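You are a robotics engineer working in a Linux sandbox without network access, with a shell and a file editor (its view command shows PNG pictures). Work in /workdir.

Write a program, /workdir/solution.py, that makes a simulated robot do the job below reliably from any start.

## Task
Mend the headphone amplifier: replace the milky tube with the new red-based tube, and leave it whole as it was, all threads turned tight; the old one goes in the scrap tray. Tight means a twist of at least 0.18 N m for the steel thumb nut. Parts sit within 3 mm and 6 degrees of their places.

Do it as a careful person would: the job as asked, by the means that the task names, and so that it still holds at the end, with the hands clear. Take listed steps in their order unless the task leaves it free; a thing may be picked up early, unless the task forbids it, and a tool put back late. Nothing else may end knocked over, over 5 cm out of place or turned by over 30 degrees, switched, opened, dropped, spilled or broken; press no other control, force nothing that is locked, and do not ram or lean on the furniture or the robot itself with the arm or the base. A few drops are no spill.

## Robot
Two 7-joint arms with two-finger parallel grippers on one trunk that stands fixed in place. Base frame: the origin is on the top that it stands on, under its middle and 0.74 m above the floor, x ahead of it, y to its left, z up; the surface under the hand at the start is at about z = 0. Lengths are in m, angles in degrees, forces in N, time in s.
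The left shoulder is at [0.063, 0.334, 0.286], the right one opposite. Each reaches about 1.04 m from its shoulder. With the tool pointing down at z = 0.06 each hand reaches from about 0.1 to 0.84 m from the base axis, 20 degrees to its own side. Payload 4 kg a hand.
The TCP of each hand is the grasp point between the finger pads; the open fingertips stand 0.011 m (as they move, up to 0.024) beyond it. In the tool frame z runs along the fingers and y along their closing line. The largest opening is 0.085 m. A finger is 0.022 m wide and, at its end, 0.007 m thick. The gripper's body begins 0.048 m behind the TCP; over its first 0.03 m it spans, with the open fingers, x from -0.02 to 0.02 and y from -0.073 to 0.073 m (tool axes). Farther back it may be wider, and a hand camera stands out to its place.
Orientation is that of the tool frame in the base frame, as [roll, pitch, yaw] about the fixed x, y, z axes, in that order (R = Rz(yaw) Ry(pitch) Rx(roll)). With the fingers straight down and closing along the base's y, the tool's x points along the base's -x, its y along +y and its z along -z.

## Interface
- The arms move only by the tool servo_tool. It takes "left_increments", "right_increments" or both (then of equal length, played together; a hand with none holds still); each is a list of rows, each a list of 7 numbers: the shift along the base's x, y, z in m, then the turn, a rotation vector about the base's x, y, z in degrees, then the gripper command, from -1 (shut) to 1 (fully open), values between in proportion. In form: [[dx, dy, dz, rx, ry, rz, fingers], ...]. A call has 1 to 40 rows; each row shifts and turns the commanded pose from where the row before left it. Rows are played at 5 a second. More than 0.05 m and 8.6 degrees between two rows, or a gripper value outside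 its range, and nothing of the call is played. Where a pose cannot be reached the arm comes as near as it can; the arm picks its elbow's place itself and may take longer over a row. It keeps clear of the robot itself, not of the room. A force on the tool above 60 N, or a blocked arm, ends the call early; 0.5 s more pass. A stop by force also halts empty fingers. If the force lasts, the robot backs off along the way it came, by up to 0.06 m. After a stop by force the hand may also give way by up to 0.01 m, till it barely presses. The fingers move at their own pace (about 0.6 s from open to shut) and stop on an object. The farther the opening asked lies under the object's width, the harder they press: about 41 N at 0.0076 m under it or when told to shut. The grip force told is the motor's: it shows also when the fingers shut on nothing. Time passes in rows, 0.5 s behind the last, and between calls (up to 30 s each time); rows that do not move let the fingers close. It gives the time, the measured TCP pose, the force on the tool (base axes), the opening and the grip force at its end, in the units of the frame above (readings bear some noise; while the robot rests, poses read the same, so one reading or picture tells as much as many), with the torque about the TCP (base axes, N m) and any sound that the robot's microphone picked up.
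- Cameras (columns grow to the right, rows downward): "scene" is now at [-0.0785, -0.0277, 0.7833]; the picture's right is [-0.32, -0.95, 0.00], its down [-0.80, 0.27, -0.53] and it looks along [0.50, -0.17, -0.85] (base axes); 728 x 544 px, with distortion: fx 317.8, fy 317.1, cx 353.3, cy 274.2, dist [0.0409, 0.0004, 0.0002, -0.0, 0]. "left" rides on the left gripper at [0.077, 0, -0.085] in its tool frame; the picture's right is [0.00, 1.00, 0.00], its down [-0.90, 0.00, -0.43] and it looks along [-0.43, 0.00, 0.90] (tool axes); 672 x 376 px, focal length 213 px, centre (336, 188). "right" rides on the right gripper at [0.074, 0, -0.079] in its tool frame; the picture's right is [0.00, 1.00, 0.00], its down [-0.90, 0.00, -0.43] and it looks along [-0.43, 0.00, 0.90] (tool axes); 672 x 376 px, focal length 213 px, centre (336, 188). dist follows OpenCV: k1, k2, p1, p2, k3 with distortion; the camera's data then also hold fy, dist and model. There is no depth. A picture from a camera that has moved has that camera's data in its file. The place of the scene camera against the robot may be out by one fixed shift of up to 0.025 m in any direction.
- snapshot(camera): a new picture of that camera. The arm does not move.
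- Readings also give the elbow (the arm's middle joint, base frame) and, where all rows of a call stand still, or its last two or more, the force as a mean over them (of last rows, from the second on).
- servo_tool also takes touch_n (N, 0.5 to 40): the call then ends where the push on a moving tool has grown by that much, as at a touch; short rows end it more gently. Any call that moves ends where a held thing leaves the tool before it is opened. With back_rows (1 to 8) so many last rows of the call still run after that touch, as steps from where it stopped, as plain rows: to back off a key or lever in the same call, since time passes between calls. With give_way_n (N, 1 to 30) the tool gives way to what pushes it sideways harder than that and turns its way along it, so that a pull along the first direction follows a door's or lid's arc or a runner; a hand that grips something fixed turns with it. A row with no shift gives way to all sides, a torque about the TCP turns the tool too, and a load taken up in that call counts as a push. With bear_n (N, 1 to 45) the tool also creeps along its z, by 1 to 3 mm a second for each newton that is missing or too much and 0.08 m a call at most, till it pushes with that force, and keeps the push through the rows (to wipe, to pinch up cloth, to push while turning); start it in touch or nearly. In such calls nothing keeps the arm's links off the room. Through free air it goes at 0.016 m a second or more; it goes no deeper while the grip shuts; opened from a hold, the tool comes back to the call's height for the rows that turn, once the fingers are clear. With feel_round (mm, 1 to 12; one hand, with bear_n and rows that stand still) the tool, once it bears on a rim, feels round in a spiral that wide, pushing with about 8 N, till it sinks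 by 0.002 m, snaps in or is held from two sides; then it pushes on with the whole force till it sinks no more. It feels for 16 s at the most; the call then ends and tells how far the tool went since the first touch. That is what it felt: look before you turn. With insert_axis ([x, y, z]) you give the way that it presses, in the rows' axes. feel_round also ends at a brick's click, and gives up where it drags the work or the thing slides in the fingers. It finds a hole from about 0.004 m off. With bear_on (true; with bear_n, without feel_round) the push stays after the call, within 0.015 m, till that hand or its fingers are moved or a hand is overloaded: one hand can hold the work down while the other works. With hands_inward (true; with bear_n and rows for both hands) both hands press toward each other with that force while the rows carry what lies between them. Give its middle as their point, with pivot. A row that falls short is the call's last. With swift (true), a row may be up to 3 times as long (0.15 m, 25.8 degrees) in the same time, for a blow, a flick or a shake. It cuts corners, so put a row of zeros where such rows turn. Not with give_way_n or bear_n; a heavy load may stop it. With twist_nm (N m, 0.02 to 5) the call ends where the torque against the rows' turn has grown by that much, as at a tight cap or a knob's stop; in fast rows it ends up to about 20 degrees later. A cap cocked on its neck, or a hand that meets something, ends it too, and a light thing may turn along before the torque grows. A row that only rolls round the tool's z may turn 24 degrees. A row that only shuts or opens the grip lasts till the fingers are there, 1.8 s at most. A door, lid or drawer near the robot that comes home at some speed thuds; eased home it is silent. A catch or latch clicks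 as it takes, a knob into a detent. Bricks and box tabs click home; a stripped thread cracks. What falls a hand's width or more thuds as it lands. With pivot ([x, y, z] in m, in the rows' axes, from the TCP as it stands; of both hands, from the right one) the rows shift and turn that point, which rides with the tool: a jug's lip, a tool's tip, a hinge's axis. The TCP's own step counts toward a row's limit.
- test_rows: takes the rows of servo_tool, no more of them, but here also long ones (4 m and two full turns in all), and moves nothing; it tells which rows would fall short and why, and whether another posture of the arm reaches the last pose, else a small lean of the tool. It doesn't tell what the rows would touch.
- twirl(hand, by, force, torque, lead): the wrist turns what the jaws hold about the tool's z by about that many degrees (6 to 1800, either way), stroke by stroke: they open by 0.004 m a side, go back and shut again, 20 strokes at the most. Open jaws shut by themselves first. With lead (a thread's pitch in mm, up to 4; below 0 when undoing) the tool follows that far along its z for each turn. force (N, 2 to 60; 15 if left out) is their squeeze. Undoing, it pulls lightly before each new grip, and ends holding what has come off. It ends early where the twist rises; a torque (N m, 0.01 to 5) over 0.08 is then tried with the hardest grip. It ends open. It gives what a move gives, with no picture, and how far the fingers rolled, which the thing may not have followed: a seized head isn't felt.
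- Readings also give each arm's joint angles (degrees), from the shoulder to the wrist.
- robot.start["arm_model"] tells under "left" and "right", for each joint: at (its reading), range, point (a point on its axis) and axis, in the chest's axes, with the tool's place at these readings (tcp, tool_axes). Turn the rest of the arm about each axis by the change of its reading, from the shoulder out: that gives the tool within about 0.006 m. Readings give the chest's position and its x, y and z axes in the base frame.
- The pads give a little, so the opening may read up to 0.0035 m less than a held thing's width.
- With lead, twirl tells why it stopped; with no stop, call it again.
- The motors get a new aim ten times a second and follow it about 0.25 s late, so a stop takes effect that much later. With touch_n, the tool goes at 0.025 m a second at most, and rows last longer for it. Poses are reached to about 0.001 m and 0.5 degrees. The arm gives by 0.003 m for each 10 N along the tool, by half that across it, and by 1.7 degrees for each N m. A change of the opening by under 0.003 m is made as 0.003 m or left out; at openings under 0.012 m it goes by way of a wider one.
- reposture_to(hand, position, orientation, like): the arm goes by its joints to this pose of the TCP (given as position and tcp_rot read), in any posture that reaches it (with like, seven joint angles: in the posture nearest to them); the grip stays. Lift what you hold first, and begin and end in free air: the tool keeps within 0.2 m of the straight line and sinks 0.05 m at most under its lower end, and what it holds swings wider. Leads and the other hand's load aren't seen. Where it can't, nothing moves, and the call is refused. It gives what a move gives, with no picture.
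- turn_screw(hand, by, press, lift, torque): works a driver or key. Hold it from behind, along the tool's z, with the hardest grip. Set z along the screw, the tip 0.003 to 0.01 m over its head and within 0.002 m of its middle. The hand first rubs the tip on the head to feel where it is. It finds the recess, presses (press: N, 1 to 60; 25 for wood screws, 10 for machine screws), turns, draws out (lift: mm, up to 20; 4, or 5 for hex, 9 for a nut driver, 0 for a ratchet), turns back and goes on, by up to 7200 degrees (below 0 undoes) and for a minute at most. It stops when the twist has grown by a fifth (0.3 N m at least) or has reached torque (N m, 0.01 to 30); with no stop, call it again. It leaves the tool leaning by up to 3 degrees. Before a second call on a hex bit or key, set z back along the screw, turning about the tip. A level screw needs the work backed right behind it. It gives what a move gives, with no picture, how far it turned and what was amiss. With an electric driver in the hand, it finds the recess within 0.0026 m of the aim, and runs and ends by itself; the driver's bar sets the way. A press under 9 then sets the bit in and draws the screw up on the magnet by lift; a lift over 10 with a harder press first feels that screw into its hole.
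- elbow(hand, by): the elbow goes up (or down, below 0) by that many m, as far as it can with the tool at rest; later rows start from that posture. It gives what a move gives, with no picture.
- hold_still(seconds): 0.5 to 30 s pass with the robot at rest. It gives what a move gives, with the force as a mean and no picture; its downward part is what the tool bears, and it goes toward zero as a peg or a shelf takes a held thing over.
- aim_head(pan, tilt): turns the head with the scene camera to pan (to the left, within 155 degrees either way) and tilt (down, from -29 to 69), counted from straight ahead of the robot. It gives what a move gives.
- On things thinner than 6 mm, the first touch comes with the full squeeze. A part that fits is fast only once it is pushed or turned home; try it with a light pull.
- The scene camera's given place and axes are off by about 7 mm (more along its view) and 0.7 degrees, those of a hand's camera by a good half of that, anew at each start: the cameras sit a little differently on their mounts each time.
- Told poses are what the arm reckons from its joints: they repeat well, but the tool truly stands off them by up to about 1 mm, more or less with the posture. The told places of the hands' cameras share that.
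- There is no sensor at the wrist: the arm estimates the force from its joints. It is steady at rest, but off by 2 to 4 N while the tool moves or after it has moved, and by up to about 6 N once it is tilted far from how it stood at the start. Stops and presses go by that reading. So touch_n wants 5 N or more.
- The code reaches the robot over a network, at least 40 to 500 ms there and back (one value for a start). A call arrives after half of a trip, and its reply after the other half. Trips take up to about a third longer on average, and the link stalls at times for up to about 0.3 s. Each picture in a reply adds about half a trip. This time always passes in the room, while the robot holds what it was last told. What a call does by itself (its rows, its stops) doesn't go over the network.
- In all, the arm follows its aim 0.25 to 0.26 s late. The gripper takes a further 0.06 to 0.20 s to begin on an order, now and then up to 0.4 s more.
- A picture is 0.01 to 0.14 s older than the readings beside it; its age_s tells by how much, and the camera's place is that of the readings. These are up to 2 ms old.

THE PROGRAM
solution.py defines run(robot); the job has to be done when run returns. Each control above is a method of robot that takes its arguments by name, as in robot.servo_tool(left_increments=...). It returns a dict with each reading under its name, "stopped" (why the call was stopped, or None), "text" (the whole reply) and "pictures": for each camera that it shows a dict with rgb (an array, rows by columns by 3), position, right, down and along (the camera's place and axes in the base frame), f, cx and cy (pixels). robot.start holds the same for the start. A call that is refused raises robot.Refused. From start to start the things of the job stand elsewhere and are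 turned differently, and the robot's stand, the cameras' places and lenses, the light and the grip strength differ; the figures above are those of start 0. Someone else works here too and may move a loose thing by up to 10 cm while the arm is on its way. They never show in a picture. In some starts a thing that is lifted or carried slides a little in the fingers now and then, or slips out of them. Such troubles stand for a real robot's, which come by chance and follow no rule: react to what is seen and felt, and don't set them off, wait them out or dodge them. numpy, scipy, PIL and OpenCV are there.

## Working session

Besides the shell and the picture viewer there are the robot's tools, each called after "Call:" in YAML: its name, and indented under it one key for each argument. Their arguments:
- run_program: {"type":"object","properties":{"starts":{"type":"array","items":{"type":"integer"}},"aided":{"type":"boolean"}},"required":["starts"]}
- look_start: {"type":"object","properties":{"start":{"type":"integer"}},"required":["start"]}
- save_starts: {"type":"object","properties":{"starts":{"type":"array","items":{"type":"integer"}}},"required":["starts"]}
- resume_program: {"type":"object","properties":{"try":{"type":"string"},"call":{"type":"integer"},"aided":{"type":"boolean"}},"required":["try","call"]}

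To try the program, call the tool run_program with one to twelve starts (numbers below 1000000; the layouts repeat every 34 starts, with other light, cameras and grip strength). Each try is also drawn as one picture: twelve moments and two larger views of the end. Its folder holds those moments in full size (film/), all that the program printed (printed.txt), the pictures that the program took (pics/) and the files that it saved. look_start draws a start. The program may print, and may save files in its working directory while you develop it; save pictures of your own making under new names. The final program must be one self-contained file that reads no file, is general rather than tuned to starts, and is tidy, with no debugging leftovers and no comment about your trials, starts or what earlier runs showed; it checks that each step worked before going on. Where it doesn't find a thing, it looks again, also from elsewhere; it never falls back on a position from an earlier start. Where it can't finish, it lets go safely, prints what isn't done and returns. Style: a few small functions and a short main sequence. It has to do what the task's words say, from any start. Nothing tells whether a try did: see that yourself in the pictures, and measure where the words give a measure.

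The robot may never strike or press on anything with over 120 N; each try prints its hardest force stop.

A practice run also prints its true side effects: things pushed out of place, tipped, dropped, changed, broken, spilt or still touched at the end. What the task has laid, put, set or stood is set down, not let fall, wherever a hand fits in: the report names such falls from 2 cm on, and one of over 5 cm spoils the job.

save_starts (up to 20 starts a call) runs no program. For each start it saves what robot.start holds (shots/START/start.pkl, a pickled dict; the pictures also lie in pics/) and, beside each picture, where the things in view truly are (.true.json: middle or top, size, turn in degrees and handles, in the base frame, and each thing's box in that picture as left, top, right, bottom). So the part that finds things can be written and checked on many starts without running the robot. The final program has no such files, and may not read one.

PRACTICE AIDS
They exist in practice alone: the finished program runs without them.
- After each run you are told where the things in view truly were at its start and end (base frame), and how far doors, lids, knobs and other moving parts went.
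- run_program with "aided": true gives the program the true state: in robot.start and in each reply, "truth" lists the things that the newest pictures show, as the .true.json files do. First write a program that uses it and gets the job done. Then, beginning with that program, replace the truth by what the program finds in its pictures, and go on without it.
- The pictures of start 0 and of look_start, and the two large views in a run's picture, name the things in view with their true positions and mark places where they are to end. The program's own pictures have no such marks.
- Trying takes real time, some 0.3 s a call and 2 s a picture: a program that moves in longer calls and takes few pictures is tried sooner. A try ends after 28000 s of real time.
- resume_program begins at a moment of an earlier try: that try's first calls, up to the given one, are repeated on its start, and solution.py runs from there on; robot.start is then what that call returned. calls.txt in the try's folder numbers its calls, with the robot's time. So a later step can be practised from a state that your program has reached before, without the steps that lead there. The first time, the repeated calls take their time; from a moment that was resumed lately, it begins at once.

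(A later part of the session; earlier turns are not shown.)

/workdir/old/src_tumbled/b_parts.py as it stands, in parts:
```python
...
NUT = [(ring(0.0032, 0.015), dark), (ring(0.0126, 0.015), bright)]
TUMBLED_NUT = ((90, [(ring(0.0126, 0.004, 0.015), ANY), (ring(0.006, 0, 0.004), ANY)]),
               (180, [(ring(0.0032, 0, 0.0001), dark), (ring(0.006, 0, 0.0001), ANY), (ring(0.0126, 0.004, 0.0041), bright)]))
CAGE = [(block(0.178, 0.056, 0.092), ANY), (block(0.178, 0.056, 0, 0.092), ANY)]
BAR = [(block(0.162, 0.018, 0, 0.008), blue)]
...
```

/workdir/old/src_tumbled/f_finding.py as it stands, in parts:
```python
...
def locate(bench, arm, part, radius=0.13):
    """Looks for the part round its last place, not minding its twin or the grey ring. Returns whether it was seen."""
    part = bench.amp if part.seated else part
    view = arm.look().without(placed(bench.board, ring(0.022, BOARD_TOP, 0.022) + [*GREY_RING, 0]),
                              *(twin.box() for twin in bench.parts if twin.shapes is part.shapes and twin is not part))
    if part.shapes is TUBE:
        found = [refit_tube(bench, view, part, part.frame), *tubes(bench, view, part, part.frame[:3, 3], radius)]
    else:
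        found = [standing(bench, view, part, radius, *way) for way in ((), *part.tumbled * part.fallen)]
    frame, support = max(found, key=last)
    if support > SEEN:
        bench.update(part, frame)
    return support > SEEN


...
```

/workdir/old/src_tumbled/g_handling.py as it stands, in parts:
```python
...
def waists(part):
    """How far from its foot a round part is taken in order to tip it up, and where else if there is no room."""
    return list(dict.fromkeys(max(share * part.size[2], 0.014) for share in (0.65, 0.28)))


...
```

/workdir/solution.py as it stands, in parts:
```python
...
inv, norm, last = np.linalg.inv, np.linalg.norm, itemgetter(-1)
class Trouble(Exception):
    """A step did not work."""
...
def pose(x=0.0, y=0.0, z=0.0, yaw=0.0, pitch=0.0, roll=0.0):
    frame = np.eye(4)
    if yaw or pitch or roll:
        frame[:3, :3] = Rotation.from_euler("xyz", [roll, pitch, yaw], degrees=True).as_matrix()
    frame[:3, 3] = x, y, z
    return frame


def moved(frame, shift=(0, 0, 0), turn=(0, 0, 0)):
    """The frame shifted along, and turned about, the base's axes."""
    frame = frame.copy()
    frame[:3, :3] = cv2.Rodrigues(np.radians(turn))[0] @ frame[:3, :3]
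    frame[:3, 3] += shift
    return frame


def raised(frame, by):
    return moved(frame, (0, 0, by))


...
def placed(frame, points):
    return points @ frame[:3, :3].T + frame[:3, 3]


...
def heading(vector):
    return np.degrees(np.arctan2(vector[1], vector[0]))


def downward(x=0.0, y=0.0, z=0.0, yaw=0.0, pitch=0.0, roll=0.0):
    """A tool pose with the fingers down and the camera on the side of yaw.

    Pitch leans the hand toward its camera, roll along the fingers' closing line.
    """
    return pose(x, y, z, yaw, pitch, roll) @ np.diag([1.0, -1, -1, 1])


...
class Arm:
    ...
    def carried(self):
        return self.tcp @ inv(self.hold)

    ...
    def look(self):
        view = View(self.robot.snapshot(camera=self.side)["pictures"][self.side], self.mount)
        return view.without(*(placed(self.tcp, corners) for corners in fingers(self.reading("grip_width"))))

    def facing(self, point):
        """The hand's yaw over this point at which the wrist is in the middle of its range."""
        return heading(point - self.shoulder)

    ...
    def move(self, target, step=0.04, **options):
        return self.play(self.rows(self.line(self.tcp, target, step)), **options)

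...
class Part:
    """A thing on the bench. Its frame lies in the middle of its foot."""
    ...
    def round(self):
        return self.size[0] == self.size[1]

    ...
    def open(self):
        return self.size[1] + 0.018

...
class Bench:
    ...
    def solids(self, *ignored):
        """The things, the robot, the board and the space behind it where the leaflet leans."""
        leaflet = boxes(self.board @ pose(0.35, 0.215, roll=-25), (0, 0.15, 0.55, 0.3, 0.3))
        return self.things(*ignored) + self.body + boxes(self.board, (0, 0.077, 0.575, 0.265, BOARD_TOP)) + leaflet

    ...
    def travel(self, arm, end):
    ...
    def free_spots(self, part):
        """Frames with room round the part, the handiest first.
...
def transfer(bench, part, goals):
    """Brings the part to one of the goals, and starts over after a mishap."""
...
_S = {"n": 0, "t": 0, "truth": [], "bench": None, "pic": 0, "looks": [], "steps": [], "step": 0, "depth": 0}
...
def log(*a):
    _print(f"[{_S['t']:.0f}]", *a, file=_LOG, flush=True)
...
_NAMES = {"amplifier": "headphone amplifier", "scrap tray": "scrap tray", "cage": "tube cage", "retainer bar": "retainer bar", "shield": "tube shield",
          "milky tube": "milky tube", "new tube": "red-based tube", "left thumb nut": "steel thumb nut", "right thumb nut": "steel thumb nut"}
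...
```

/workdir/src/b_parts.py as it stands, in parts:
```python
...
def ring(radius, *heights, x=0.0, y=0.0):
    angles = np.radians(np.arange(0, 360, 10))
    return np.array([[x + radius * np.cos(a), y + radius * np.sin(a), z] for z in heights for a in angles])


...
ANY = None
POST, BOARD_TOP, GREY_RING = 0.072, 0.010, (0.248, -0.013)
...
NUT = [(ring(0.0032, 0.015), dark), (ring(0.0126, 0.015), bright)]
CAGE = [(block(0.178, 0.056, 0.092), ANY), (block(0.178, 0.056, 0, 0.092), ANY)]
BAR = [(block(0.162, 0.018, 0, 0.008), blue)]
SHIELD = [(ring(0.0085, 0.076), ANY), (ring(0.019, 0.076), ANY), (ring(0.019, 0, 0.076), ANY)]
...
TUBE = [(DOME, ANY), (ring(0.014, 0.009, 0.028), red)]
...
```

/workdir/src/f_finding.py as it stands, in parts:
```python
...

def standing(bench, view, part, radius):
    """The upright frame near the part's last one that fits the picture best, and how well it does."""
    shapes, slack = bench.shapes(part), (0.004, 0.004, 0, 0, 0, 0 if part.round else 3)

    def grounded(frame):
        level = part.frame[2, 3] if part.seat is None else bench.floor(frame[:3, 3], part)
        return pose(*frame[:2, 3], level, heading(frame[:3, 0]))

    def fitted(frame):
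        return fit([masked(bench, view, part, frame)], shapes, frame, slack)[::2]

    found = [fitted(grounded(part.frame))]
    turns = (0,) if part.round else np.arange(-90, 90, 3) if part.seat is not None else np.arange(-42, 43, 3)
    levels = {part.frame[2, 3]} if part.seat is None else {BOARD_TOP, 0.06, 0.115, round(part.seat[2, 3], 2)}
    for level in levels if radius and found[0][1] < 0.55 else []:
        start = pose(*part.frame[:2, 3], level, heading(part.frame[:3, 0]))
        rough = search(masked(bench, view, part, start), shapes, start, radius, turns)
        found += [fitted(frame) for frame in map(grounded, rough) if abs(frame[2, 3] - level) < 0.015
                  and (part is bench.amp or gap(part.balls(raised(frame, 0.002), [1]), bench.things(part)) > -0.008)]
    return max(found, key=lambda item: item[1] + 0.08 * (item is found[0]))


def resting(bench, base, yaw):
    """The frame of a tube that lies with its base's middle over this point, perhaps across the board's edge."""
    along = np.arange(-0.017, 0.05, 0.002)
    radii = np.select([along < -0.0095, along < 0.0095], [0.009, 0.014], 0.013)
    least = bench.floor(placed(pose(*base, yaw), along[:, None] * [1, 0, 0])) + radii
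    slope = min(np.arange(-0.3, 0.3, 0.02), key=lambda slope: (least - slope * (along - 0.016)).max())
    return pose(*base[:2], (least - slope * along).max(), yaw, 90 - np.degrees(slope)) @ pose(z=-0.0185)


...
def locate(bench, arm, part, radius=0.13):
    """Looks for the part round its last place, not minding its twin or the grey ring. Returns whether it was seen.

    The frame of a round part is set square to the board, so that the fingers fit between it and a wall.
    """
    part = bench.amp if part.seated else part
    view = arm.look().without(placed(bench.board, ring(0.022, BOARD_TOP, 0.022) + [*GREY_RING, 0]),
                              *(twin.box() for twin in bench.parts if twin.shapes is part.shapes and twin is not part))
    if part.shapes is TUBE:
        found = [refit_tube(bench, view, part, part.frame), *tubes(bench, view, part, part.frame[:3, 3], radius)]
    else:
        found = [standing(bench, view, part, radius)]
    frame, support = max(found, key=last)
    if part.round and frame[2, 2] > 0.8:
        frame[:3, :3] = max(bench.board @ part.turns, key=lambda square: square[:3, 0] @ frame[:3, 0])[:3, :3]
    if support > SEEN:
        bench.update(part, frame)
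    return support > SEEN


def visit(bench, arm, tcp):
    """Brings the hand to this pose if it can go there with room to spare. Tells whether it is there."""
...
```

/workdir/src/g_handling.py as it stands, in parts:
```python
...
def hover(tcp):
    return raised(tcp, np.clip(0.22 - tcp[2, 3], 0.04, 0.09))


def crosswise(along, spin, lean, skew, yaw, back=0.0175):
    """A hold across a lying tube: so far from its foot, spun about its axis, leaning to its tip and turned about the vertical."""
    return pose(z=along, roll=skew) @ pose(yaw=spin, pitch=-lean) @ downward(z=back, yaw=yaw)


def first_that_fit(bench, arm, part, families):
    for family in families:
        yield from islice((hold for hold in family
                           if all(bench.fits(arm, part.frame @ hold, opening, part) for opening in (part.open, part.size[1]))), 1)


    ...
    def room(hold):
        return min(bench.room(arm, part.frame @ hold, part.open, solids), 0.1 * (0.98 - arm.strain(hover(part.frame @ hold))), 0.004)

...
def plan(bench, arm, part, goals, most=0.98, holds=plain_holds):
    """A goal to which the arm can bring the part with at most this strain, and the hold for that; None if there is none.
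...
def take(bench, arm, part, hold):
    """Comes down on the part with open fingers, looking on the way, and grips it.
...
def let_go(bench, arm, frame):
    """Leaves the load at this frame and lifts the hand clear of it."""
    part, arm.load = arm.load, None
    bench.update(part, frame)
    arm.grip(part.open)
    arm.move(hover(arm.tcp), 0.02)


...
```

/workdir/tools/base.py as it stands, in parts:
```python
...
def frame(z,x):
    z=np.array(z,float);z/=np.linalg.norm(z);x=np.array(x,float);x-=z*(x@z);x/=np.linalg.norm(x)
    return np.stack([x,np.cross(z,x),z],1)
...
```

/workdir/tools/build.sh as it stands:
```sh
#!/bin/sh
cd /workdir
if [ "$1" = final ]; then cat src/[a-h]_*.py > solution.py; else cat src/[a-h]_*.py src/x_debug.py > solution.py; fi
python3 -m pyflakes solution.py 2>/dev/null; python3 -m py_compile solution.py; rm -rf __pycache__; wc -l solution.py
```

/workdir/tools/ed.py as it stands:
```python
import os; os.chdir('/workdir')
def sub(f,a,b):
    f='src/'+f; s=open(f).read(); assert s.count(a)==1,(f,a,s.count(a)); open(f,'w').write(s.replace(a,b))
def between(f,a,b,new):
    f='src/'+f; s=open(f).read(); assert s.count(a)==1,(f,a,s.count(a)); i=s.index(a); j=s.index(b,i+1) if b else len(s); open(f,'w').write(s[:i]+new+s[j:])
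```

```bash
cd /workdir && cp old/src_tumbled/{d_arm,g_handling}.py src/ && python3 - <<'E'
exec(open('tools/ed.py').read())
old=open('old/src_tumbled/f_finding.py').read()
new=old[old.index('def standing('):old.index('def resting(')]
between('f_finding.py','def standing(','def resting(',new)
sub('f_finding.py','found = [standing(bench, view, part, radius)]','found = [standing(bench, view, part, radius, *way) for way in ((), *part.tumbled * part.fallen)]')
sub('b_parts.py','CAGE = [','''TUMBLED_NUT = ((90, [(ring(0.0126, 0.004, 0.015), ANY), (ring(0.006, 0, 0.004), ANY)]),
               (180, [(ring(0.0032, 0, 0.0001), dark), (ring(0.0126, 0.004, 0.0041), bright)]))
CAGE = [''')
sub('b_parts.py','DOME = ','''TUMBLED_SHIELD = ((90, [SHIELD[0], SHIELD[2]]), (180, [(ring(0.0175, 0, 0.0001), dark), SHIELD[2]]))
DOME = ''')
E
diff old/src_051b/g_handling.py src/g_handling.py | head -5; tools/build.sh
cat > /tmp/collect.py <<'E'


# ================================================================ labelled pictures of tumbled parts
_rng = np.random.default_rng()
_DATA = []
_locate = locate
def locate(bench, arm, part, radius=0.13):
    return True if not part.upright and part.shapes is not TUBE else _locate(bench, arm, part, radius)
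def _shots(bench, part, n):
    arm = bench.arm; c = placed(part.frame, np.array([0, 0, part.size[2] / 2])); got = [0, 0]
    for k in range(40):
        close = got[0] >= n
        if got[1] >= n: break
        yaw = arm.facing(c) + _rng.uniform(-110, 110); j = _rng.uniform(-0.004, 0.004, 2) if close else _rng.uniform(-0.03, 0.03, 2)
        tcp = downward(*(c[:2] + j), _rng.choice([0.08, 0.11, 0.14]), yaw) @ pose(x=-_rng.choice([0.05, 0.075])) if close else downward(*(c[:2] + j), 0.22, yaw) @ pose(x=-_rng.choice([-0.04, 0, 0.03]))
        if bench.room(arm, tcp, arm.opening, bench.solids()) > 0.01 and visit(bench, arm, tcp):
            arm.look(); got[close] += 1
            _DATA.append(dict(pic=_S["pic"], name=part.name, frame=part.frame, close=close))
def _goals(tilt):
    def goals(bench, part):
        spots = bench.free_spots(Part("room", [], (0.07, 0.07, 0.03)) if part.size[2] > 0.02 else Part("room", [], (0.04, 0.04, 0.03)))
        for k in _rng.permutation(len(spots))[:25]:
            h = part.size[0 if tilt == 90 else 2] / 2
            for yaws in _rng.permutation(np.arange(0, 360, 15)).reshape(4, -1):
                yield [pose(*spots[k][:2, 3], BOARD_TOP + h, yaw, tilt) @ pose(z=-part.size[2] / 2) @ turn for yaw in yaws for turn in part.turns]
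    return goals
def _holds(along, leans):
    def holds(bench, arm, part):
        return first_that_fit(bench, arm, part, ([crosswise(along, spin, lean, 0, yaw, back) for back in np.arange(0.014, 0.0201, 0.001)]
                                                 for spin, lean, yaw in product(range(0, 360, 30) if part.tilt != 90 else (0,), leans, (0, 180))))
    return holds
def _turn_to(bench, part, tilt):
    low = 180 in (tilt, part.tilt); along = waists(part)[0]
    found = plan(bench, bench.arm, part, _goals(tilt), 0.95, _holds(part.size[2] - along if low else along, (130, 138, 125) if low else (50, 42, 55)))
    if not found: raise Trouble("no plan")
    take(bench, bench.arm, part, found[1]); bench.arm.move(raised(bench.arm.tcp, 0.025), 0.004)
    bench.travel(bench.arm, hover(found[0] @ found[1])); bench.arm.move(raised(found[0] @ found[1], -0.012), 0.004, touch_n=6)
    f = found[0].copy(); f[:2, 3] = bench.arm.carried[:2, 3]
    let_go(bench, bench.arm, f)
    ts = [t for t in bench.robot.snapshot(camera=bench.arm.side)["truth"] if t["name"] == _NAMES[part.name]]
    c = placed(f, np.array([0, 0, part.size[2] / 2]))
    if ts:
        t = min(ts, key=lambda t: norm(t["centre"] - c)); log("LAB turned", part.name, tilt, "->", t["tilt"], ((t["centre"] - c) * 1000).round())
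        if abs(t["tilt"] - tilt) > 10: raise Trouble("tumbled")
        part.frame = moved(f, (t["centre"] - c) * [1, 1, 0])
    if tilt == 90:
        yaw = heading(f[:3, 2]); part.frame = pose(*part.frame[:3, 3], yaw, 90)
def _cycle(bench, part, tilts):
    for tilt in tilts:
        try: _turn_to(bench, part, tilt)
        except Trouble as e:
            log("LAB failed", part.name, part.tilt, tilt, e)
            if "plan" not in str(e): return
            continue
        _shots(bench, part, 2 if tilt else 1)
def open_the_amplifier(bench):
    bench.cage_spot, _ = plan(bench, bench.arm, bench.cage, on_the_mat) or (None, None)
    for part in bench.nuts: transfer(bench, part, on_the_mat)
    for part in bench.nuts: _cycle(bench, part, (90, 180, 90, 0, 90, 0))
    for part in (bench.cage, bench.bar, bench.shield): transfer(bench, part, on_the_mat)
    _cycle(bench, bench.shield, (90, 180, 90, 0, 90, 0))
    raise Trouble("lab over")
_run2 = run
def run(robot):
    _run2(robot); _pickle.dump(_DATA, open("data.pkl", "wb"))
def print(*a): log("PRINT", *a)
E
cat /tmp/collect.py >> solution.py
```

```text
26,27c26,27
<     """Lying frames from which the working arm can stand the tube up with ease."""
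<     hold = crosswise(0.046, 0, 50, 0, 0, 0.02)
---
>     """Lying frames from which the working arm can stand the part up with ease."""
1419 solution.py
```

Call:
run_program:
  starts: [0,1,2,3,4,10]
  aided: true

```text
start 0: the program ran to its end; ended at 1274 s after 697 calls; force stops 0; side effects: none; picture: runs/052_start0/film.png
truly, at the start (base frame, m): tube shield middle [0.366, -0.129, 0.097], turned 135.0 degrees; tube cage middle [0.366, -0.129, 0.105], turned 135.0 degrees; output tube middle [0.395, -0.159, 0.096], turned 135.0 degrees; output tube middle [0.336, -0.1, 0.096], turned 135.0 degrees; red-based tube middle [0.315, 0.068, 0.014], turned -23.0 degrees; steel thumb nut middle [0.416, -0.18, 0.158], turned 135.0 degrees; steel thumb nut middle [0.315, -0.078, 0.158], turned 135.0 degrees; scrap top [0.525, -0.278, 0.014], turned 135.0 degrees; headphone amplifier middle [0.343, -0.152, 0.085], turned 135.0 degrees; blue tape carton middle [0.279, -0.583, 0.009], turned 132.0 degrees; scrap tray middle [0.525, -0.278, 0.023], turned 135.0 degrees; red tape carton middle [0.389, -0.7, 0.009], turned 139.0 degrees; black project board middle [0.311, -0.184, 0.011], turned 135.0 degrees
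truly, at the end (base frame, m): tube shield middle [0.085, -0.076, 0.048], turned 175.0 degrees; retainer bar middle [0.31, -0.184, 0.118], turned 135.0 degrees; tube cage middle [0.331, -0.321, 0.056], turned 135.0 degrees; output tube middle [0.395, -0.159, 0.096], turned 135.0 degrees; output tube middle [0.336, -0.099, 0.096], turned 135.0 degrees; red-based tube middle [0.423, -0.395, 0.046], turned -83.0 degrees; steel thumb nut middle [0.457, -0.34, 0.018], turned -165.0 degrees; steel thumb nut middle [0.224, -0.023, 0.018], turned 60.0 degrees; milky tube middle [0.365, -0.129, 0.096], turned 135.0 degrees; scrap top [0.525, -0.278, 0.014], turned 135.0 degrees; blue tape carton middle [0.279, -0.583, 0.009], turned 132.0 degrees; red tape carton middle [0.389, -0.7, 0.009], turned 139.0 degrees
end 8 cpu 163

start 1: the program ran to its end; ended at 1211 s after 668 calls; force stops 0; side effects: none; picture: runs/052_start1/film.png
truly, at the start (base frame, m): tube shield middle [0.183, -0.1, 0.097], turned -90.0 degrees; tube cage middle [0.183, -0.1, 0.105], turned -90.0 degrees; red-based tube middle [0.197, -0.302, 0.024], turned 46.0 degrees; steel thumb nut middle [0.183, -0.028, 0.158], turned -90.0 degrees; steel thumb nut middle [0.183, -0.172, 0.158], turned -90.0 degrees; scrap top [0.175, 0.118, 0.014], turned -90.0 degrees; blue tape carton middle [0.565, 0.16, 0.009], turned -93.0 degrees; amp leaflet middle [0.539, -0.575, 0.133], turned -88.0 degrees; headphone amplifier middle [0.215, -0.1, 0.085], turned -90.0 degrees; black project board middle [0.26, -0.1, 0.011], turned -90.0 degrees
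truly, at the end (base frame, m): tube shield middle [0.34, 0.01, 0.048], turned 14.0 degrees; retainer bar middle [0.259, -0.1, 0.118], turned -90.0 degrees; tube cage middle [0.237, -0.261, 0.056], turned 0.0 degrees; output tube middle [0.182, -0.058, 0.096], turned -90.0 degrees; output tube middle [0.181, -0.142, 0.096], turned -90.0 degrees; red-based tube middle [0.328, 0.072, 0.046], turned -7.0 degrees; steel thumb nut middle [0.357, -0.171, 0.018], turned -150.0 degrees; steel thumb nut middle [0.326, -0.049, 0.018], turned -165.0 degrees; milky tube middle [0.182, -0.1, 0.096], turned -90.0 degrees; scrap top [0.175, 0.118, 0.014], turned -90.0 degrees; yellow band t-shirt middle [0.273, -0.665, 0.035], its own corners (two of the hem, then the upper outer ends) [[0.193, -0.659, 0.002], [0.272, -0.639, 0.001], [0.291, -0.763, 0.001], [0.213, -0.592, 0.003]], the middle of its top edge [0.366, -0.717, 0.002], 18% lying open; purple patch plug middle [0.12, 0.607, 0.006], turned 0.0 degrees; purple patch plug middle [0.16, 0.607, 0.006], turned 0.0 degrees; small brown tray middle [0.098, -0.768, 0.009], turned -90.0 degrees; blue patch plug middle [0.02, 0.607, 0.006], turned 0.0 degrees; orange patch lead middle [0.07, 0.563, 0.003]
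end 8 cpu 138

start 2: the program ran to its end; ended at 1004 s after 514 calls; force stops 0; side effects: none; picture: runs/052_start2/film.png
truly, at the start (base frame, m): tube shield middle [0.233, 0.25, 0.097], turned -90.0 degrees; tube cage middle [0.233, 0.25, 0.105], turned -90.0 degrees; red-based tube middle [0.139, -0.001, 0.014], turned -43.0 degrees; steel thumb nut middle [0.233, 0.322, 0.158], turned -90.0 degrees; steel thumb nut middle [0.233, 0.178, 0.158], turned -90.0 degrees; scrap top [0.225, 0.468, 0.014], turned -90.0 degrees; headphone amplifier middle [0.265, 0.25, 0.085], turned -90.0 degrees; black project board middle [0.31, 0.25, 0.011], turned -90.0 degrees; amp leaflet middle [0.582, -0.185, 0.133], turned -89.0 degrees; scrap tray middle [0.225, 0.468, 0.023], turned -90.0 degrees
truly, at the end (base frame, m): tube shield middle [0.233, 0.249, 0.097], turned -90.0 degrees; tube cage middle [0.233, 0.249, 0.105], turned -90.0 degrees; red-based tube middle [0.408, -0.014, 0.046], turned 144.0 degrees; steel thumb nut middle [0.408, 0.061, 0.018], turned -74.0 degrees; steel thumb nut middle [0.302, 0.105, 0.018], turned 137.0 degrees; scrap top [0.225, 0.468, 0.014], turned -90.0 degrees; orange patch plug middle [0.1, 0.813, 0.006], turned 0.0 degrees; orange patch plug middle [0.14, 0.813, 0.006], turned 0.0 degrees; white patch plug middle [0.0, 0.813, 0.006], turned 0.0 degrees; scrap tray middle [0.225, 0.468, 0.023], turned -90.0 degrees; blue patch lead middle [0.05, 0.857, 0.003]; purple patch lead middle [0.19, 0.858, 0.003]; white patch plug middle [-0.04, 0.813, 0.006], turned 0.0 degrees; small brown tray middle [0.148, -0.418, 0.009], turned -90.0 degrees; orange patch lead middle [0.12, 0.913, 0.003]
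end 6 cpu 141

start 3: the program ran to its end; ended at 852 s after 429 calls; force stops 0; side effects: none; picture: runs/052_start3/film.png
truly, at the start (base frame, m): tube shield middle [0.183, -0.1, 0.097], turned -90.0 degrees; tube cage middle [0.183, -0.1, 0.105], turned -90.0 degrees; red-based tube middle [0.087, -0.117, 0.014], turned 140.0 degrees; steel thumb nut middle [0.183, -0.028, 0.158], turned -90.0 degrees; steel thumb nut middle [0.183, -0.172, 0.158], turned -90.0 degrees; scrap top [0.175, 0.118, 0.014], turned -90.0 degrees; amp leaflet middle [0.518, -0.476, 0.133], turned -92.0 degrees; blue tape carton middle [0.565, 0.16, 0.009], turned -93.0 degrees; red tape carton middle [0.57, 0.32, 0.009], turned -86.0 degrees; yellow band t-shirt middle [0.273, -0.665, 0.035], its own corners (two of the hem, then the upper outer ends) [[0.193, -0.659, 0.002], [0.272, -0.639, 0.001], [0.291, -0.763, 0.001], [0.213, -0.592, 0.003]], the middle of its top edge [0.366, -0.717, 0.002], 18% lying open; headphone amplifier middle [0.215, -0.1, 0.085], turned -90.0 degrees
truly, at the end (base frame, m): tube shield middle [0.298, 0.126, 0.029], turned 75.0 degrees; retainer bar middle [0.259, -0.1, 0.118], turned -90.0 degrees; tube cage middle [0.343, -0.215, 0.056], turned -90.0 degrees; output tube middle [0.182, -0.058, 0.096], turned -90.0 degrees; output tube middle [0.182, -0.142, 0.096], turned -90.0 degrees; red-based tube middle [0.359, 0.115, 0.046], turned -9.0 degrees; steel thumb nut middle [0.283, 0.069, 0.018], turned -165.0 degrees; steel thumb nut middle [0.358, -0.035, 0.018], turned 28.0 degrees; milky tube middle [0.182, -0.1, 0.096], turned -90.0 degrees; scrap top [0.175, 0.118, 0.014], turned -90.0 degrees; purple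 patch plug middle [0.12, 0.607, 0.006], turned 0.0 degrees; yellow band t-shirt middle [0.273, -0.665, 0.035], its own corners (two of the hem, then the upper outer ends) [[0.193, -0.659, 0.002], [0.272, -0.639, 0.001], [0.291, -0.763, 0.001], [0.213, -0.592, 0.003]], the middle of its top edge [0.366, -0.717, 0.002], 18% lying open; purple patch plug middle [0.16, 0.607, 0.006], turned 0.0 degrees; small brown tray middle [0.098, -0.768, 0.009], turned -90.0 degrees; blue patch plug middle [0.02, 0.607, 0.006], turned 0.0 degrees; orange patch lead middle [0.07, 0.563, 0.003]
end 8 cpu 106

start 4: the program ran to its end; ended at 1361 s after 713 calls; force stops 0; side effects: none; picture: runs/052_start4/film.png
truly, at the start (base frame, m): tube shield middle [0.366, -0.129, 0.097], turned 135.0 degrees; tube cage middle [0.366, -0.129, 0.105], turned 135.0 degrees; output tube middle [0.395, -0.159, 0.096], turned 135.0 degrees; output tube middle [0.336, -0.1, 0.096], turned 135.0 degrees; red-based tube middle [0.326, 0.056, 0.014], turned 32.0 degrees; steel thumb nut middle [0.416, -0.18, 0.158], turned 135.0 degrees; steel thumb nut middle [0.315, -0.078, 0.158], turned 135.0 degrees; scrap top [0.525, -0.278, 0.014], turned 135.0 degrees; headphone amplifier middle [0.343, -0.152, 0.085], turned 135.0 degrees; black project board middle [0.311, -0.184, 0.011], turned 135.0 degrees; scrap tray middle [0.525, -0.278, 0.023], turned 135.0 degrees
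truly, at the end (base frame, m): tube shield middle [0.085, -0.077, 0.048], turned 178.0 degrees; retainer bar middle [0.311, -0.185, 0.118], turned 135.0 degrees; tube cage middle [0.33, -0.321, 0.056], turned 135.0 degrees; output tube middle [0.396, -0.161, 0.096], turned 134.0 degrees; output tube middle [0.337, -0.101, 0.096], turned 134.0 degrees; red-based tube middle [0.423, -0.396, 0.046], turned 139.0 degrees; steel thumb nut middle [0.182, -0.066, 0.018], turned -118.0 degrees; steel thumb nut middle [0.256, 0.008, 0.018], turned 40.0 degrees; milky tube middle [0.366, -0.131, 0.096], turned 134.0 degrees; scrap top [0.525, -0.278, 0.014], turned 135.0 degrees; blue tape carton middle [0.279, -0.583, 0.009], turned 132.0 degrees; red tape carton middle [0.389, -0.7, 0.009], turned 139.0 degrees
end 8 cpu 134

start 10: the program ran to its end; ended at 812 s after 379 calls; force stops 0; side effects: none; picture: runs/052_start10/film.png
truly, at the start (base frame, m): tube shield middle [0.233, 0.25, 0.097], turned -90.0 degrees; tube cage middle [0.233, 0.25, 0.105], turned -90.0 degrees; output tube middle [0.233, 0.292, 0.096], turned -90.0 degrees; output tube middle [0.233, 0.208, 0.096], turned -90.0 degrees; red-based tube middle [0.074, -0.073, 0.014], turned -141.0 degrees; steel thumb nut middle [0.233, 0.322, 0.158], turned -90.0 degrees; steel thumb nut middle [0.233, 0.178, 0.158], turned -90.0 degrees; scrap top [0.225, 0.468, 0.014], turned -90.0 degrees; headphone amplifier middle [0.265, 0.25, 0.085], turned -90.0 degrees; scrap tray middle [0.225, 0.468, 0.023], turned -90.0 degrees; black project board middle [0.31, 0.25, 0.011], turned -90.0 degrees; red tape carton middle [0.62, 0.67, 0.009], turned -86.0 degrees; amp leaflet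 middle [0.593, -0.15, 0.133], turned -90.0 degrees; blue tape carton middle [0.615, 0.51, 0.009], turned -93.0 degrees; orange cloth middle [0.36, 0.884, 0.018], its own corners [[0.347, 0.892, 0.001], [0.29, 0.798, 0.002], [0.383, 0.879, 0.003], [0.404, 1.013, -0.001]], 29% lying open
truly, at the end (base frame, m): tube shield middle [0.393, 0.24, 0.048], turned -75.0 degrees; retainer bar middle [0.31, 0.249, 0.118], turned -90.0 degrees; tube cage middle [0.289, 0.075, 0.056], turned -180.0 degrees; output tube middle [0.232, 0.291, 0.096], turned -90.0 degrees; output tube middle [0.233, 0.207, 0.096], turned -90.0 degrees; red-based tube middle [0.362, -0.016, 0.046], turned -79.0 degrees; steel thumb nut middle [0.305, -0.001, 0.018], turned 104.0 degrees; steel thumb nut middle [0.408, -0.016, 0.018], turned 74.0 degrees; milky tube middle [0.232, 0.249, 0.096], turned -90.0 degrees; scrap top [0.225, 0.468, 0.014], turned -90.0 degrees; white patch plug middle [0.0, 0.813, 0.006], turned 0.0 degrees; scrap tray middle [0.225, 0.468, 0.023], turned -90.0 degrees; blue patch lead middle [0.05, 0.857, 0.003]; small brown tray middle [0.148, -0.418, 0.009], turned -90.0 degrees
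end 8 cpu 95
```

```bash
cd /workdir && ls && wc -l src/*.py && ls -d */052* 052* 2>/dev/null | head -20
```

```text
old
pics
runs
shots
solution.py
src
start0
tools
view
   68 src/a_head.py
   88 src/b_parts.py
  179 src/c_vision.py
  139 src/d_arm.py
  200 src/e_bench.py
  196 src/f_finding.py
  308 src/g_handling.py
  119 src/h_main.py
   33 src/x_collect.py
  122 src/x_debug.py
 1452 total
runs/052_start0
runs/052_start1
runs/052_start10
runs/052_start2
runs/052_start3
runs/052_start4
```

```bash
cd /workdir && cat src/a_head.py src/b_parts.py src/c_vision.py
```

```text
"""Mend the headphone amplifier: swap its milky tube for the new red-based one.

Poses are 4 x 4 matrices, lengths are metres and angles are degrees. The amplifier's
frame lies on the table under the middle socket, x along the cage, y to the rear.
"""
from contextlib import suppress
from copy import copy
from dataclasses import dataclass
from itertools import chain, islice, product
from operator import itemgetter

import cv2
import numpy as np
from scipy.optimize import differential_evolution
from scipy.spatial.transform import Rotation

inv, norm, last = np.linalg.inv, np.linalg.norm, itemgetter(-1)


class Trouble(Exception):
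    """A step did not work."""


# ---------------------------------------------------------------- poses

def pose(x=0.0, y=0.0, z=0.0, yaw=0.0, pitch=0.0, roll=0.0):
    frame = np.eye(4)
    if yaw or pitch or roll:
        frame[:3, :3] = Rotation.from_euler("xyz", [roll, pitch, yaw], degrees=True).as_matrix()
    frame[:3, 3] = x, y, z
    return frame


def moved(frame, shift=(0, 0, 0), turn=(0, 0, 0)):
    """The frame shifted along, and turned about, the base's axes."""
    frame = frame.copy()
    frame[:3, :3] = cv2.Rodrigues(np.radians(turn))[0] @ frame[:3, :3]
    frame[:3, 3] += shift
    return frame


def raised(frame, by):
    return moved(frame, (0, 0, by))


def step_between(a, b):
    """The shift and the turn that take frame a to frame b."""
    return b[:3, 3] - a[:3, 3], Rotation.from_matrix(b[:3, :3] @ a[:3, :3].T).as_rotvec(degrees=True)


def placed(frame, points):
    return points @ frame[:3, :3].T + frame[:3, 3]


def wrapped(angle):
    return (angle + 180) % 360 - 180


def heading(vector):
    return np.degrees(np.arctan2(vector[1], vector[0]))


def downward(x=0.0, y=0.0, z=0.0, yaw=0.0, pitch=0.0, roll=0.0):
    """A tool pose with the fingers down and the camera on the side of yaw.

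    Pitch leans the hand toward its camera, roll along the fingers' closing line.
    """
    return pose(x, y, z, yaw, pitch, roll) @ np.diag([1.0, -1, -1, 1])


# ---------------------------------------------------------------- what things look like

def ring(radius, *heights, x=0.0, y=0.0):
    angles = np.radians(np.arange(0, 360, 10))
    return np.array([[x + radius * np.cos(a), y + radius * np.sin(a), z] for z in heights for a in angles])


def block(length, width, *heights, x=0.0, y=0.0):
    return np.array([[x + i * length / 2, y + j * width / 2, z] for z in heights for i in (-1, 1) for j in (-1, 1)])


def rounded(corners, radius):
    ball = np.vstack([ring(np.cos(a), np.sin(a))[::3] for a in np.radians(np.arange(-90, 91, 30))])
    inner = corners - radius * np.sign(corners - corners.mean(0))
    return (inner[:, None] + radius * ball).reshape(-1, 3)


def bright(rgb):
    return rgb.mean(-1)


def dark(rgb):
    return -rgb.mean(-1)


def red(rgb):
    return 0.5 * np.maximum(rgb[..., 0] - 2 * rgb[..., 1] + rgb[..., 1:].min(-1), 0)


def not_red(rgb):
    return -red(rgb)


def blue(rgb):
    return 0.5 * (rgb[..., 2] - rgb[..., 0])


def orange(rgb):
    return 0.25 * (rgb[..., 0] - rgb[..., 2])


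ANY = None
POST, BOARD_TOP, GREY_RING = 0.072, 0.010, (0.248, -0.013)

NUTS_ON = [(ring(0.0126, 0.166, x=x), bright) for x in (-POST, POST)]
CAGE_ON = [(block(0.178, 0.056, 0.151), ANY), (block(0.178, 0.056, 0.059, 0.151), dark)]
CHASSIS = [(rounded(block(0.0695, 0.0473, 0.05, 0.115, x=x, y=0.0784), 0.006), dark) for x in (-0.05, 0.05)] + [
    (rounded(block(0.22, 0.1483, 0.01, 0.0598, y=0.033), 0.003), bright)]
MAT = [(block(0.5705, 0.26, BOARD_TOP, y=0.077), dark)]
WHOLE = NUTS_ON + CAGE_ON + CHASSIS + MAT
TRAY = [(rounded(block(0.13, 0.10, 0.0, 0.025), 0.005), orange)]
NUT = [(ring(0.0032, 0.015), dark), (ring(0.0126, 0.015), bright)]
TUMBLED_NUT = ((90, [(ring(0.0126, 0.004, 0.015), ANY), (ring(0.006, 0, 0.004), ANY)]),
               (180, [(ring(0.0032, 0, 0.0001), dark), (ring(0.0126, 0.004, 0.0041), bright)]))
CAGE = [(block(0.178, 0.056, 0.092), ANY), (block(0.178, 0.056, 0, 0.092), ANY)]
BAR = [(block(0.162, 0.018, 0, 0.008), blue)]
SHIELD = [(ring(0.0085, 0.076), ANY), (ring(0.019, 0.076), ANY), (ring(0.019, 0, 0.076), ANY)]
TUMBLED_SHIELD = ((90, [SHIELD[0], SHIELD[2]]), (180, [(ring(0.0175, 0, 0.0001), dark), SHIELD[2]]))
DOME = np.vstack([ring(0.0128, 0.058, 0.062), ring(0.007, 0.071)])
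TUBE = [(DOME, ANY), (ring(0.014, 0.009, 0.028), red)]
LYING_TUBE = [(ring(0.014, 0.028), not_red), TUBE[1]]
OUTPUT_TUBES = [ring(0.015, 0.06, 0.131, x=x) for x in (-0.042, 0.042)]
FITTINGS = [(DOME + [x, 0, 0.06], ANY) for x in (-0.042, 0.042)] + [(ring(0.004, 0.06, 0.159, x=x), ANY) for x in (-POST, POST)]


def fingertip(opening):
    return 0.0245 - 1.85 * opening**2


def fingers(opening):
    """The corners of both fingers, and of the palm, in the tool frame."""
    tip, pad = fingertip(opening), opening / 2
    finger = np.vstack([block(0.023, 0.009, tip, tip - 0.04, y=pad + 0.0045),
                        block(0.026, 0.02, tip - 0.05, y=pad + 0.02),
                        block(0.04, 0.055, -0.075, y=0.045)])
    return [finger, finger * [1, -1, 1], block(0.04, 0.06, -0.06, -0.075)]


def hand_balls(opening):
    """Balls (x, y, z, radius) that cover the hand and the wrist, in the tool frame."""
    tip, pad = fingertip(opening), opening / 2
    half = [(*corner, 0) for corner in block(0.022, 0.007, tip, tip - 0.015, y=pad + 0.0035)] + [
        (0, pad + 0.01, tip - 0.033, 0.015), (0, pad + 0.018, tip - 0.051, 0.018), (0, 0.05, -0.075, 0.025),
        (0.08, 0, -0.09, 0.03), (-0.045, 0, -0.085, 0.02), (0.052, 0.025, -0.155, 0.028),
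        (0, 0, -0.11, 0.045), (0, 0, -0.17, 0.06), (0, 0, -0.24, 0.06), (0, 0, -0.31, 0.06)]
    return np.vstack([half, np.multiply(half, [1, -1, 1, 1])])


# ---------------------------------------------------------------- seeing

NEAR, FAR = (6, 4, 3, 2, 1.5, 1.5), (10, 8, 6, 4, 3, 2, 1.5, 1.5)


class View:
    """A picture, its camera, and a mask of the pixels in which something else is in the way."""

    def __init__(self, picture, mount=np.eye(4)):
        self.told = pose(*picture["position"])
        self.told[:3, :3] = Rotation.from_matrix(np.transpose([picture[k] for k in ("right", "down", "along")])).as_matrix()
        self.mount = mount
        self.focal = np.array([picture["f"], picture.get("fy", picture["f"])])
        self.centre = np.array([picture["cx"], picture["cy"]])
        self.bend = picture.get("dist", (0, 0))[:2]
        self.rgb = cv2.GaussianBlur(np.float32(picture["rgb"]), (0, 0), 0.7)
        self.hidden = np.ones(self.rgb.shape[:2], np.uint8)
        self.hidden[3:-3, 3:-3] = 0
        self.busy = 0 * self.hidden

    @property
    def eye(self):
        return (self.told @ self.mount)[:3, 3]

    def pixels(self, points, nudge=np.eye(4)):
        seen = placed(inv(self.told @ self.mount @ nudge), points)
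        flat = seen[..., :2] / np.maximum(seen[..., 2:], 0.01)
        square = (flat**2).sum(-1, keepdims=True)
        return np.float32(flat * (1 + self.bend[0] * square + self.bend[1] * square**2) * self.focal + self.centre)

    def plan(self, centre, height, cells, cell):
        """The plane at this height as seen from above, and where it is in plain view."""
        grid = np.mgrid[-cells:cells + 1, -cells:cells + 1].T * cell + centre[:2]
        pixels = self.pixels(np.dstack([grid, np.full(grid.shape[:2], height)]))
        return sampled(self.rgb, pixels), sampled(self.hidden, pixels) == 0

    def hull(self, points):
        """A mask of the pixels that a convex body covers."""
        mask, hull = 0 * self.hidden, cv2.convexHull(self.pixels(points).clip(-1e4, 1e4).round().astype(np.int32))
        return cv2.polylines(cv2.fillConvexPoly(mask, hull, 1), [hull], True, 1, 4)

    def without(self, *bodies):
        view = copy(self)
        view.hidden = np.max([self.hidden, *map(self.hull, bodies)], 0)
        return view


def sampled(image, pixels):
    return cv2.remap(image, np.float32(pixels), None, cv2.INTER_LINEAR, borderMode=cv2.BORDER_REPLICATE)


def outline(corners, flat, spacing):
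    """Points spaced along the outline of a convex body whose corners appear at flat, and its outward normals there."""
    first = cv2.convexHull(np.float32(flat), returnPoints=False)[:, 0]
    second = np.roll(first, -1)
    sides = flat[second] - flat[first]
    ends = np.r_[0, norm(sides, axis=1).cumsum()]
    count = int(np.clip(ends[-1] / spacing, 12, 200))
    side, share = divmod(np.interp((np.arange(count) + 0.5) * ends[-1] / count, ends, np.arange(len(ends))), 1)
    side, share = side.astype(int), share[:, None]
    normals = sides[side, ::-1] * [1, -1]
    return corners[first[side]] * (1 - share) + corners[second[side]] * share, normals / norm(normals, axis=1)[:, None]


def edges(view, shapes, frame, reach):
    """Looks, up to reach pixels away, for the edges of the shapes, of which each hides those after it.

    Returns for each visible outline point its place in the frame, its normal, the pixel of the
    nearest strong edge and how clear that edge is, from 0 to 1.
    """
    mask, steps, found = view.hidden.copy(), np.arange(-reach - 1, reach + 1.1, 0.5), [np.zeros((0, 8))]
    for corners, tone in shapes:
        if np.ptp(corners[:, 2]) == 0 and placed(inv(frame), view.eye)[2] < corners[0, 2]:
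            continue
        points, normals = outline(corners, view.pixels(placed(frame, corners)), 3)
        pixels = view.pixels(placed(frame, points))
        visible = sampled(mask, pixels[None])[0] == 0
        mask |= view.hull(placed(frame, corners))
        line = pixels[:, None] + steps[:, None] * normals[:, None]
        before, after = (sampled(view.rgb, line + sign * normals[:, None, ::-1] * [1, -1]) for sign in (-1, 1))
        if tone:
            before, after = tone(before), tone(after)
        rise, drift = -np.gradient(before + after, axis=1), (after - before) / 2
        if not tone:
            rise, drift = norm(rise, axis=2) / 1.7, norm(drift, axis=2) / 1.7
        rows, peak = np.arange(len(points)), 1 + (rise * np.exp(-(steps / (reach + 1))**2))[:, 1:-1].argmax(1)
        low, top, high = (rise[rows, peak + k] for k in (-1, 0, 1))
        offset = steps[peak] + np.clip((high - low) / np.maximum(4 * (2 * top - low - high), 1e-6), -0.5, 0.5)
        clear = np.maximum(top, 0)**2 / (top**2 + 4 * drift[rows, peak]**2 + 4)
        found.append(np.c_[points, normals, pixels + offset[:, None] * normals, clear][visible])
    return np.hsplit(np.vstack(found), [3, 5, 7])


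def nudge(values):
    return pose(*values[:3], *values[:2:-1])


def fit(views, shapes, frame, slack, mount_slack=(0,) * 6, reaches=NEAR):
    """Fits the outlines to the pictures' edges.

    The slack tells how far the frame may be off along and about its x, y and z. Returns the
    frame, the correction of the camera's mount and the share of the outlines that was seen.
    """
    scale, state = np.r_[slack, mount_slack], np.zeros(12)

    def errors(state):
        now, mount = frame @ nudge((state * scale)[:6]), nudge((state * scale)[6:])
        return np.concatenate([((view.pixels(placed(now, points), mount) - pixels) * normals).sum(1)
                               for view, (points, normals, pixels, _) in zip(views, found)])

    mounts = [view.mount for view in views]
    for reach in reaches:
        for view, mount in zip(views, mounts):
            view.mount = mount @ nudge((state * scale)[6:])
        found = [edges(view, shapes, frame @ nudge((state * scale)[:6]), reach) for view in views]
        for view, mount in zip(views, mounts):
            view.mount = mount
        clear = np.vstack([item[3] for item in found])[:, 0]
        error = errors(state)
        slopes = np.transpose([(errors(state + 0.01 * unit) - error) / 0.01 if size else 0 * error for unit, size in zip(np.eye(12), scale)])
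        for _ in range(4):
            weight = clear / (1 + (3 * error / reach)**2)**2
            step = -np.linalg.solve(slopes.T * weight @ slopes + np.eye(12), slopes.T * weight @ error + state)
            state, error = state + step, error + slopes @ step
    support = (clear / (1 + error**4)).sum() / (len(clear) + 5)
    return frame @ nudge((state * scale)[:6]), nudge((state * scale)[6:]), support


def search(view, shapes, frame, radius, turns=(0,), cell=0.0015, count=4):
    """The likeliest frames within radius of the given one, turned about the vertical by one of turns."""
    bodies = [placed(frame, corners) - [*frame[:2, 3], 0] for corners, _ in shapes]
    inner, border = int(radius / cell), int(max(norm(body[:, :2], axis=1).max() for body in bodies) / cell) + 2
    size, scores = 2 * inner + 1, np.zeros((len(turns), 2 * inner + 1, 2 * inner + 1), np.float32)
    for body, (_, tone) in zip(bodies, shapes):
        points, normals = outline(body, body[:, :2] / (1 - body[:, 2:]), 4 * cell)
        plan, visible = view.plan(frame[:3, 3], points[:, 2].mean(), inner + border, cell)
        plan = cv2.GaussianBlur((tone or bright)(plan), (0, 0), 1)
        fall = -np.gradient(plan, axis=1) - 1j * np.gradient(plan, axis=0)
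        power = 1 if tone else 2
        fall = np.complex64((fall / np.hypot(abs(fall), 2 / power**2))**power * visible)
        for score, turn in zip(scores, np.exp(1j * np.radians(turns))):
            for place, normal in zip(points[:, :2] @ [1, 1j] * turn / cell, normals @ [1, 1j] * turn):
                column, row = border + round(place.real), border + round(place.imag)
                score += (fall[row:row + size, column:column + size] * np.complex64(normal.conjugate()**power)).real
    frames = []
    for _ in range(count):
        turn, row, column = np.unravel_index(scores.argmax(), scores.shape)
        frames.append(moved(frame, ((column - inner) * cell, (row - inner) * cell, 0), (0, 0, turns[turn])))
        scores[max(turn - 3, 0):turn + 4, max(row - 6, 0):row + 7, max(column - 6, 0):column + 7] = -np.inf
    return frames


def redness(rgb):
    return np.clip(red(rgb) / (bright(rgb) + 10) / 0.4 - 0.2, 0, 1)


def red_patches(view, centre, radius, height):
    """The middles of the red patches that are about as large as the base of a tube."""
    cells, cell = int(radius / 0.001), 0.001
    plan, visible = view.plan(centre, height, cells, cell)
    mask = cv2.morphologyEx(np.uint8((redness(plan) > 0.55) & visible), cv2.MORPH_CLOSE, np.ones((5, 5)))
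    for contour in cv2.findContours(mask, cv2.RETR_EXTERNAL, cv2.CHAIN_APPROX_NONE)[0]:
        sides, area = cv2.minAreaRect(contour)[1], cv2.moments(contour)
        if 7 < min(sides) < 42 and 20 < max(sides) < 95 and area["m00"] > 80:
            yield np.r_[centre[:2] + (np.array([area["m10"], area["m01"]]) / area["m00"] - cells) * cell, height]


def tube_match(view, patch, yaw, pitch):
    """Where the base's middle is if a tube turned this way makes the red patch, how red its base is and how glassy its bulb."""
    frame, side = pose(*patch, yaw, pitch), ring(0.014, *np.linspace(-0.0095, 0.0095, 9))
    facing = np.maximum((side * [1, 1, 0]) @ frame[:3, :3].T @ (view.eye - patch), 1e-12)
    rays = placed(frame, side) - view.eye
    frame[:3, 3] += patch - view.eye - np.average(rays * (patch[2] - view.eye[2]) / rays[:, 2:], 0, facing)
    base = np.average(redness(sampled(view.rgb, view.pixels(placed(frame, side))[None]))[0], 0, facing)
    glass = view.pixels(placed(frame, np.mgrid[0:1, -0.012:0.0121:0.002, 0.02:0.051:0.002][:, 0].T))
    steps = abs(np.diff(np.log(bright(sampled(view.rgb, glass)) + 10), axis=1)) * (sampled(view.hidden | view.busy, glass) == 0)[:, 1:]
    return frame[:3, 3], base, 10 * np.minimum(steps, 0.1).mean()
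```

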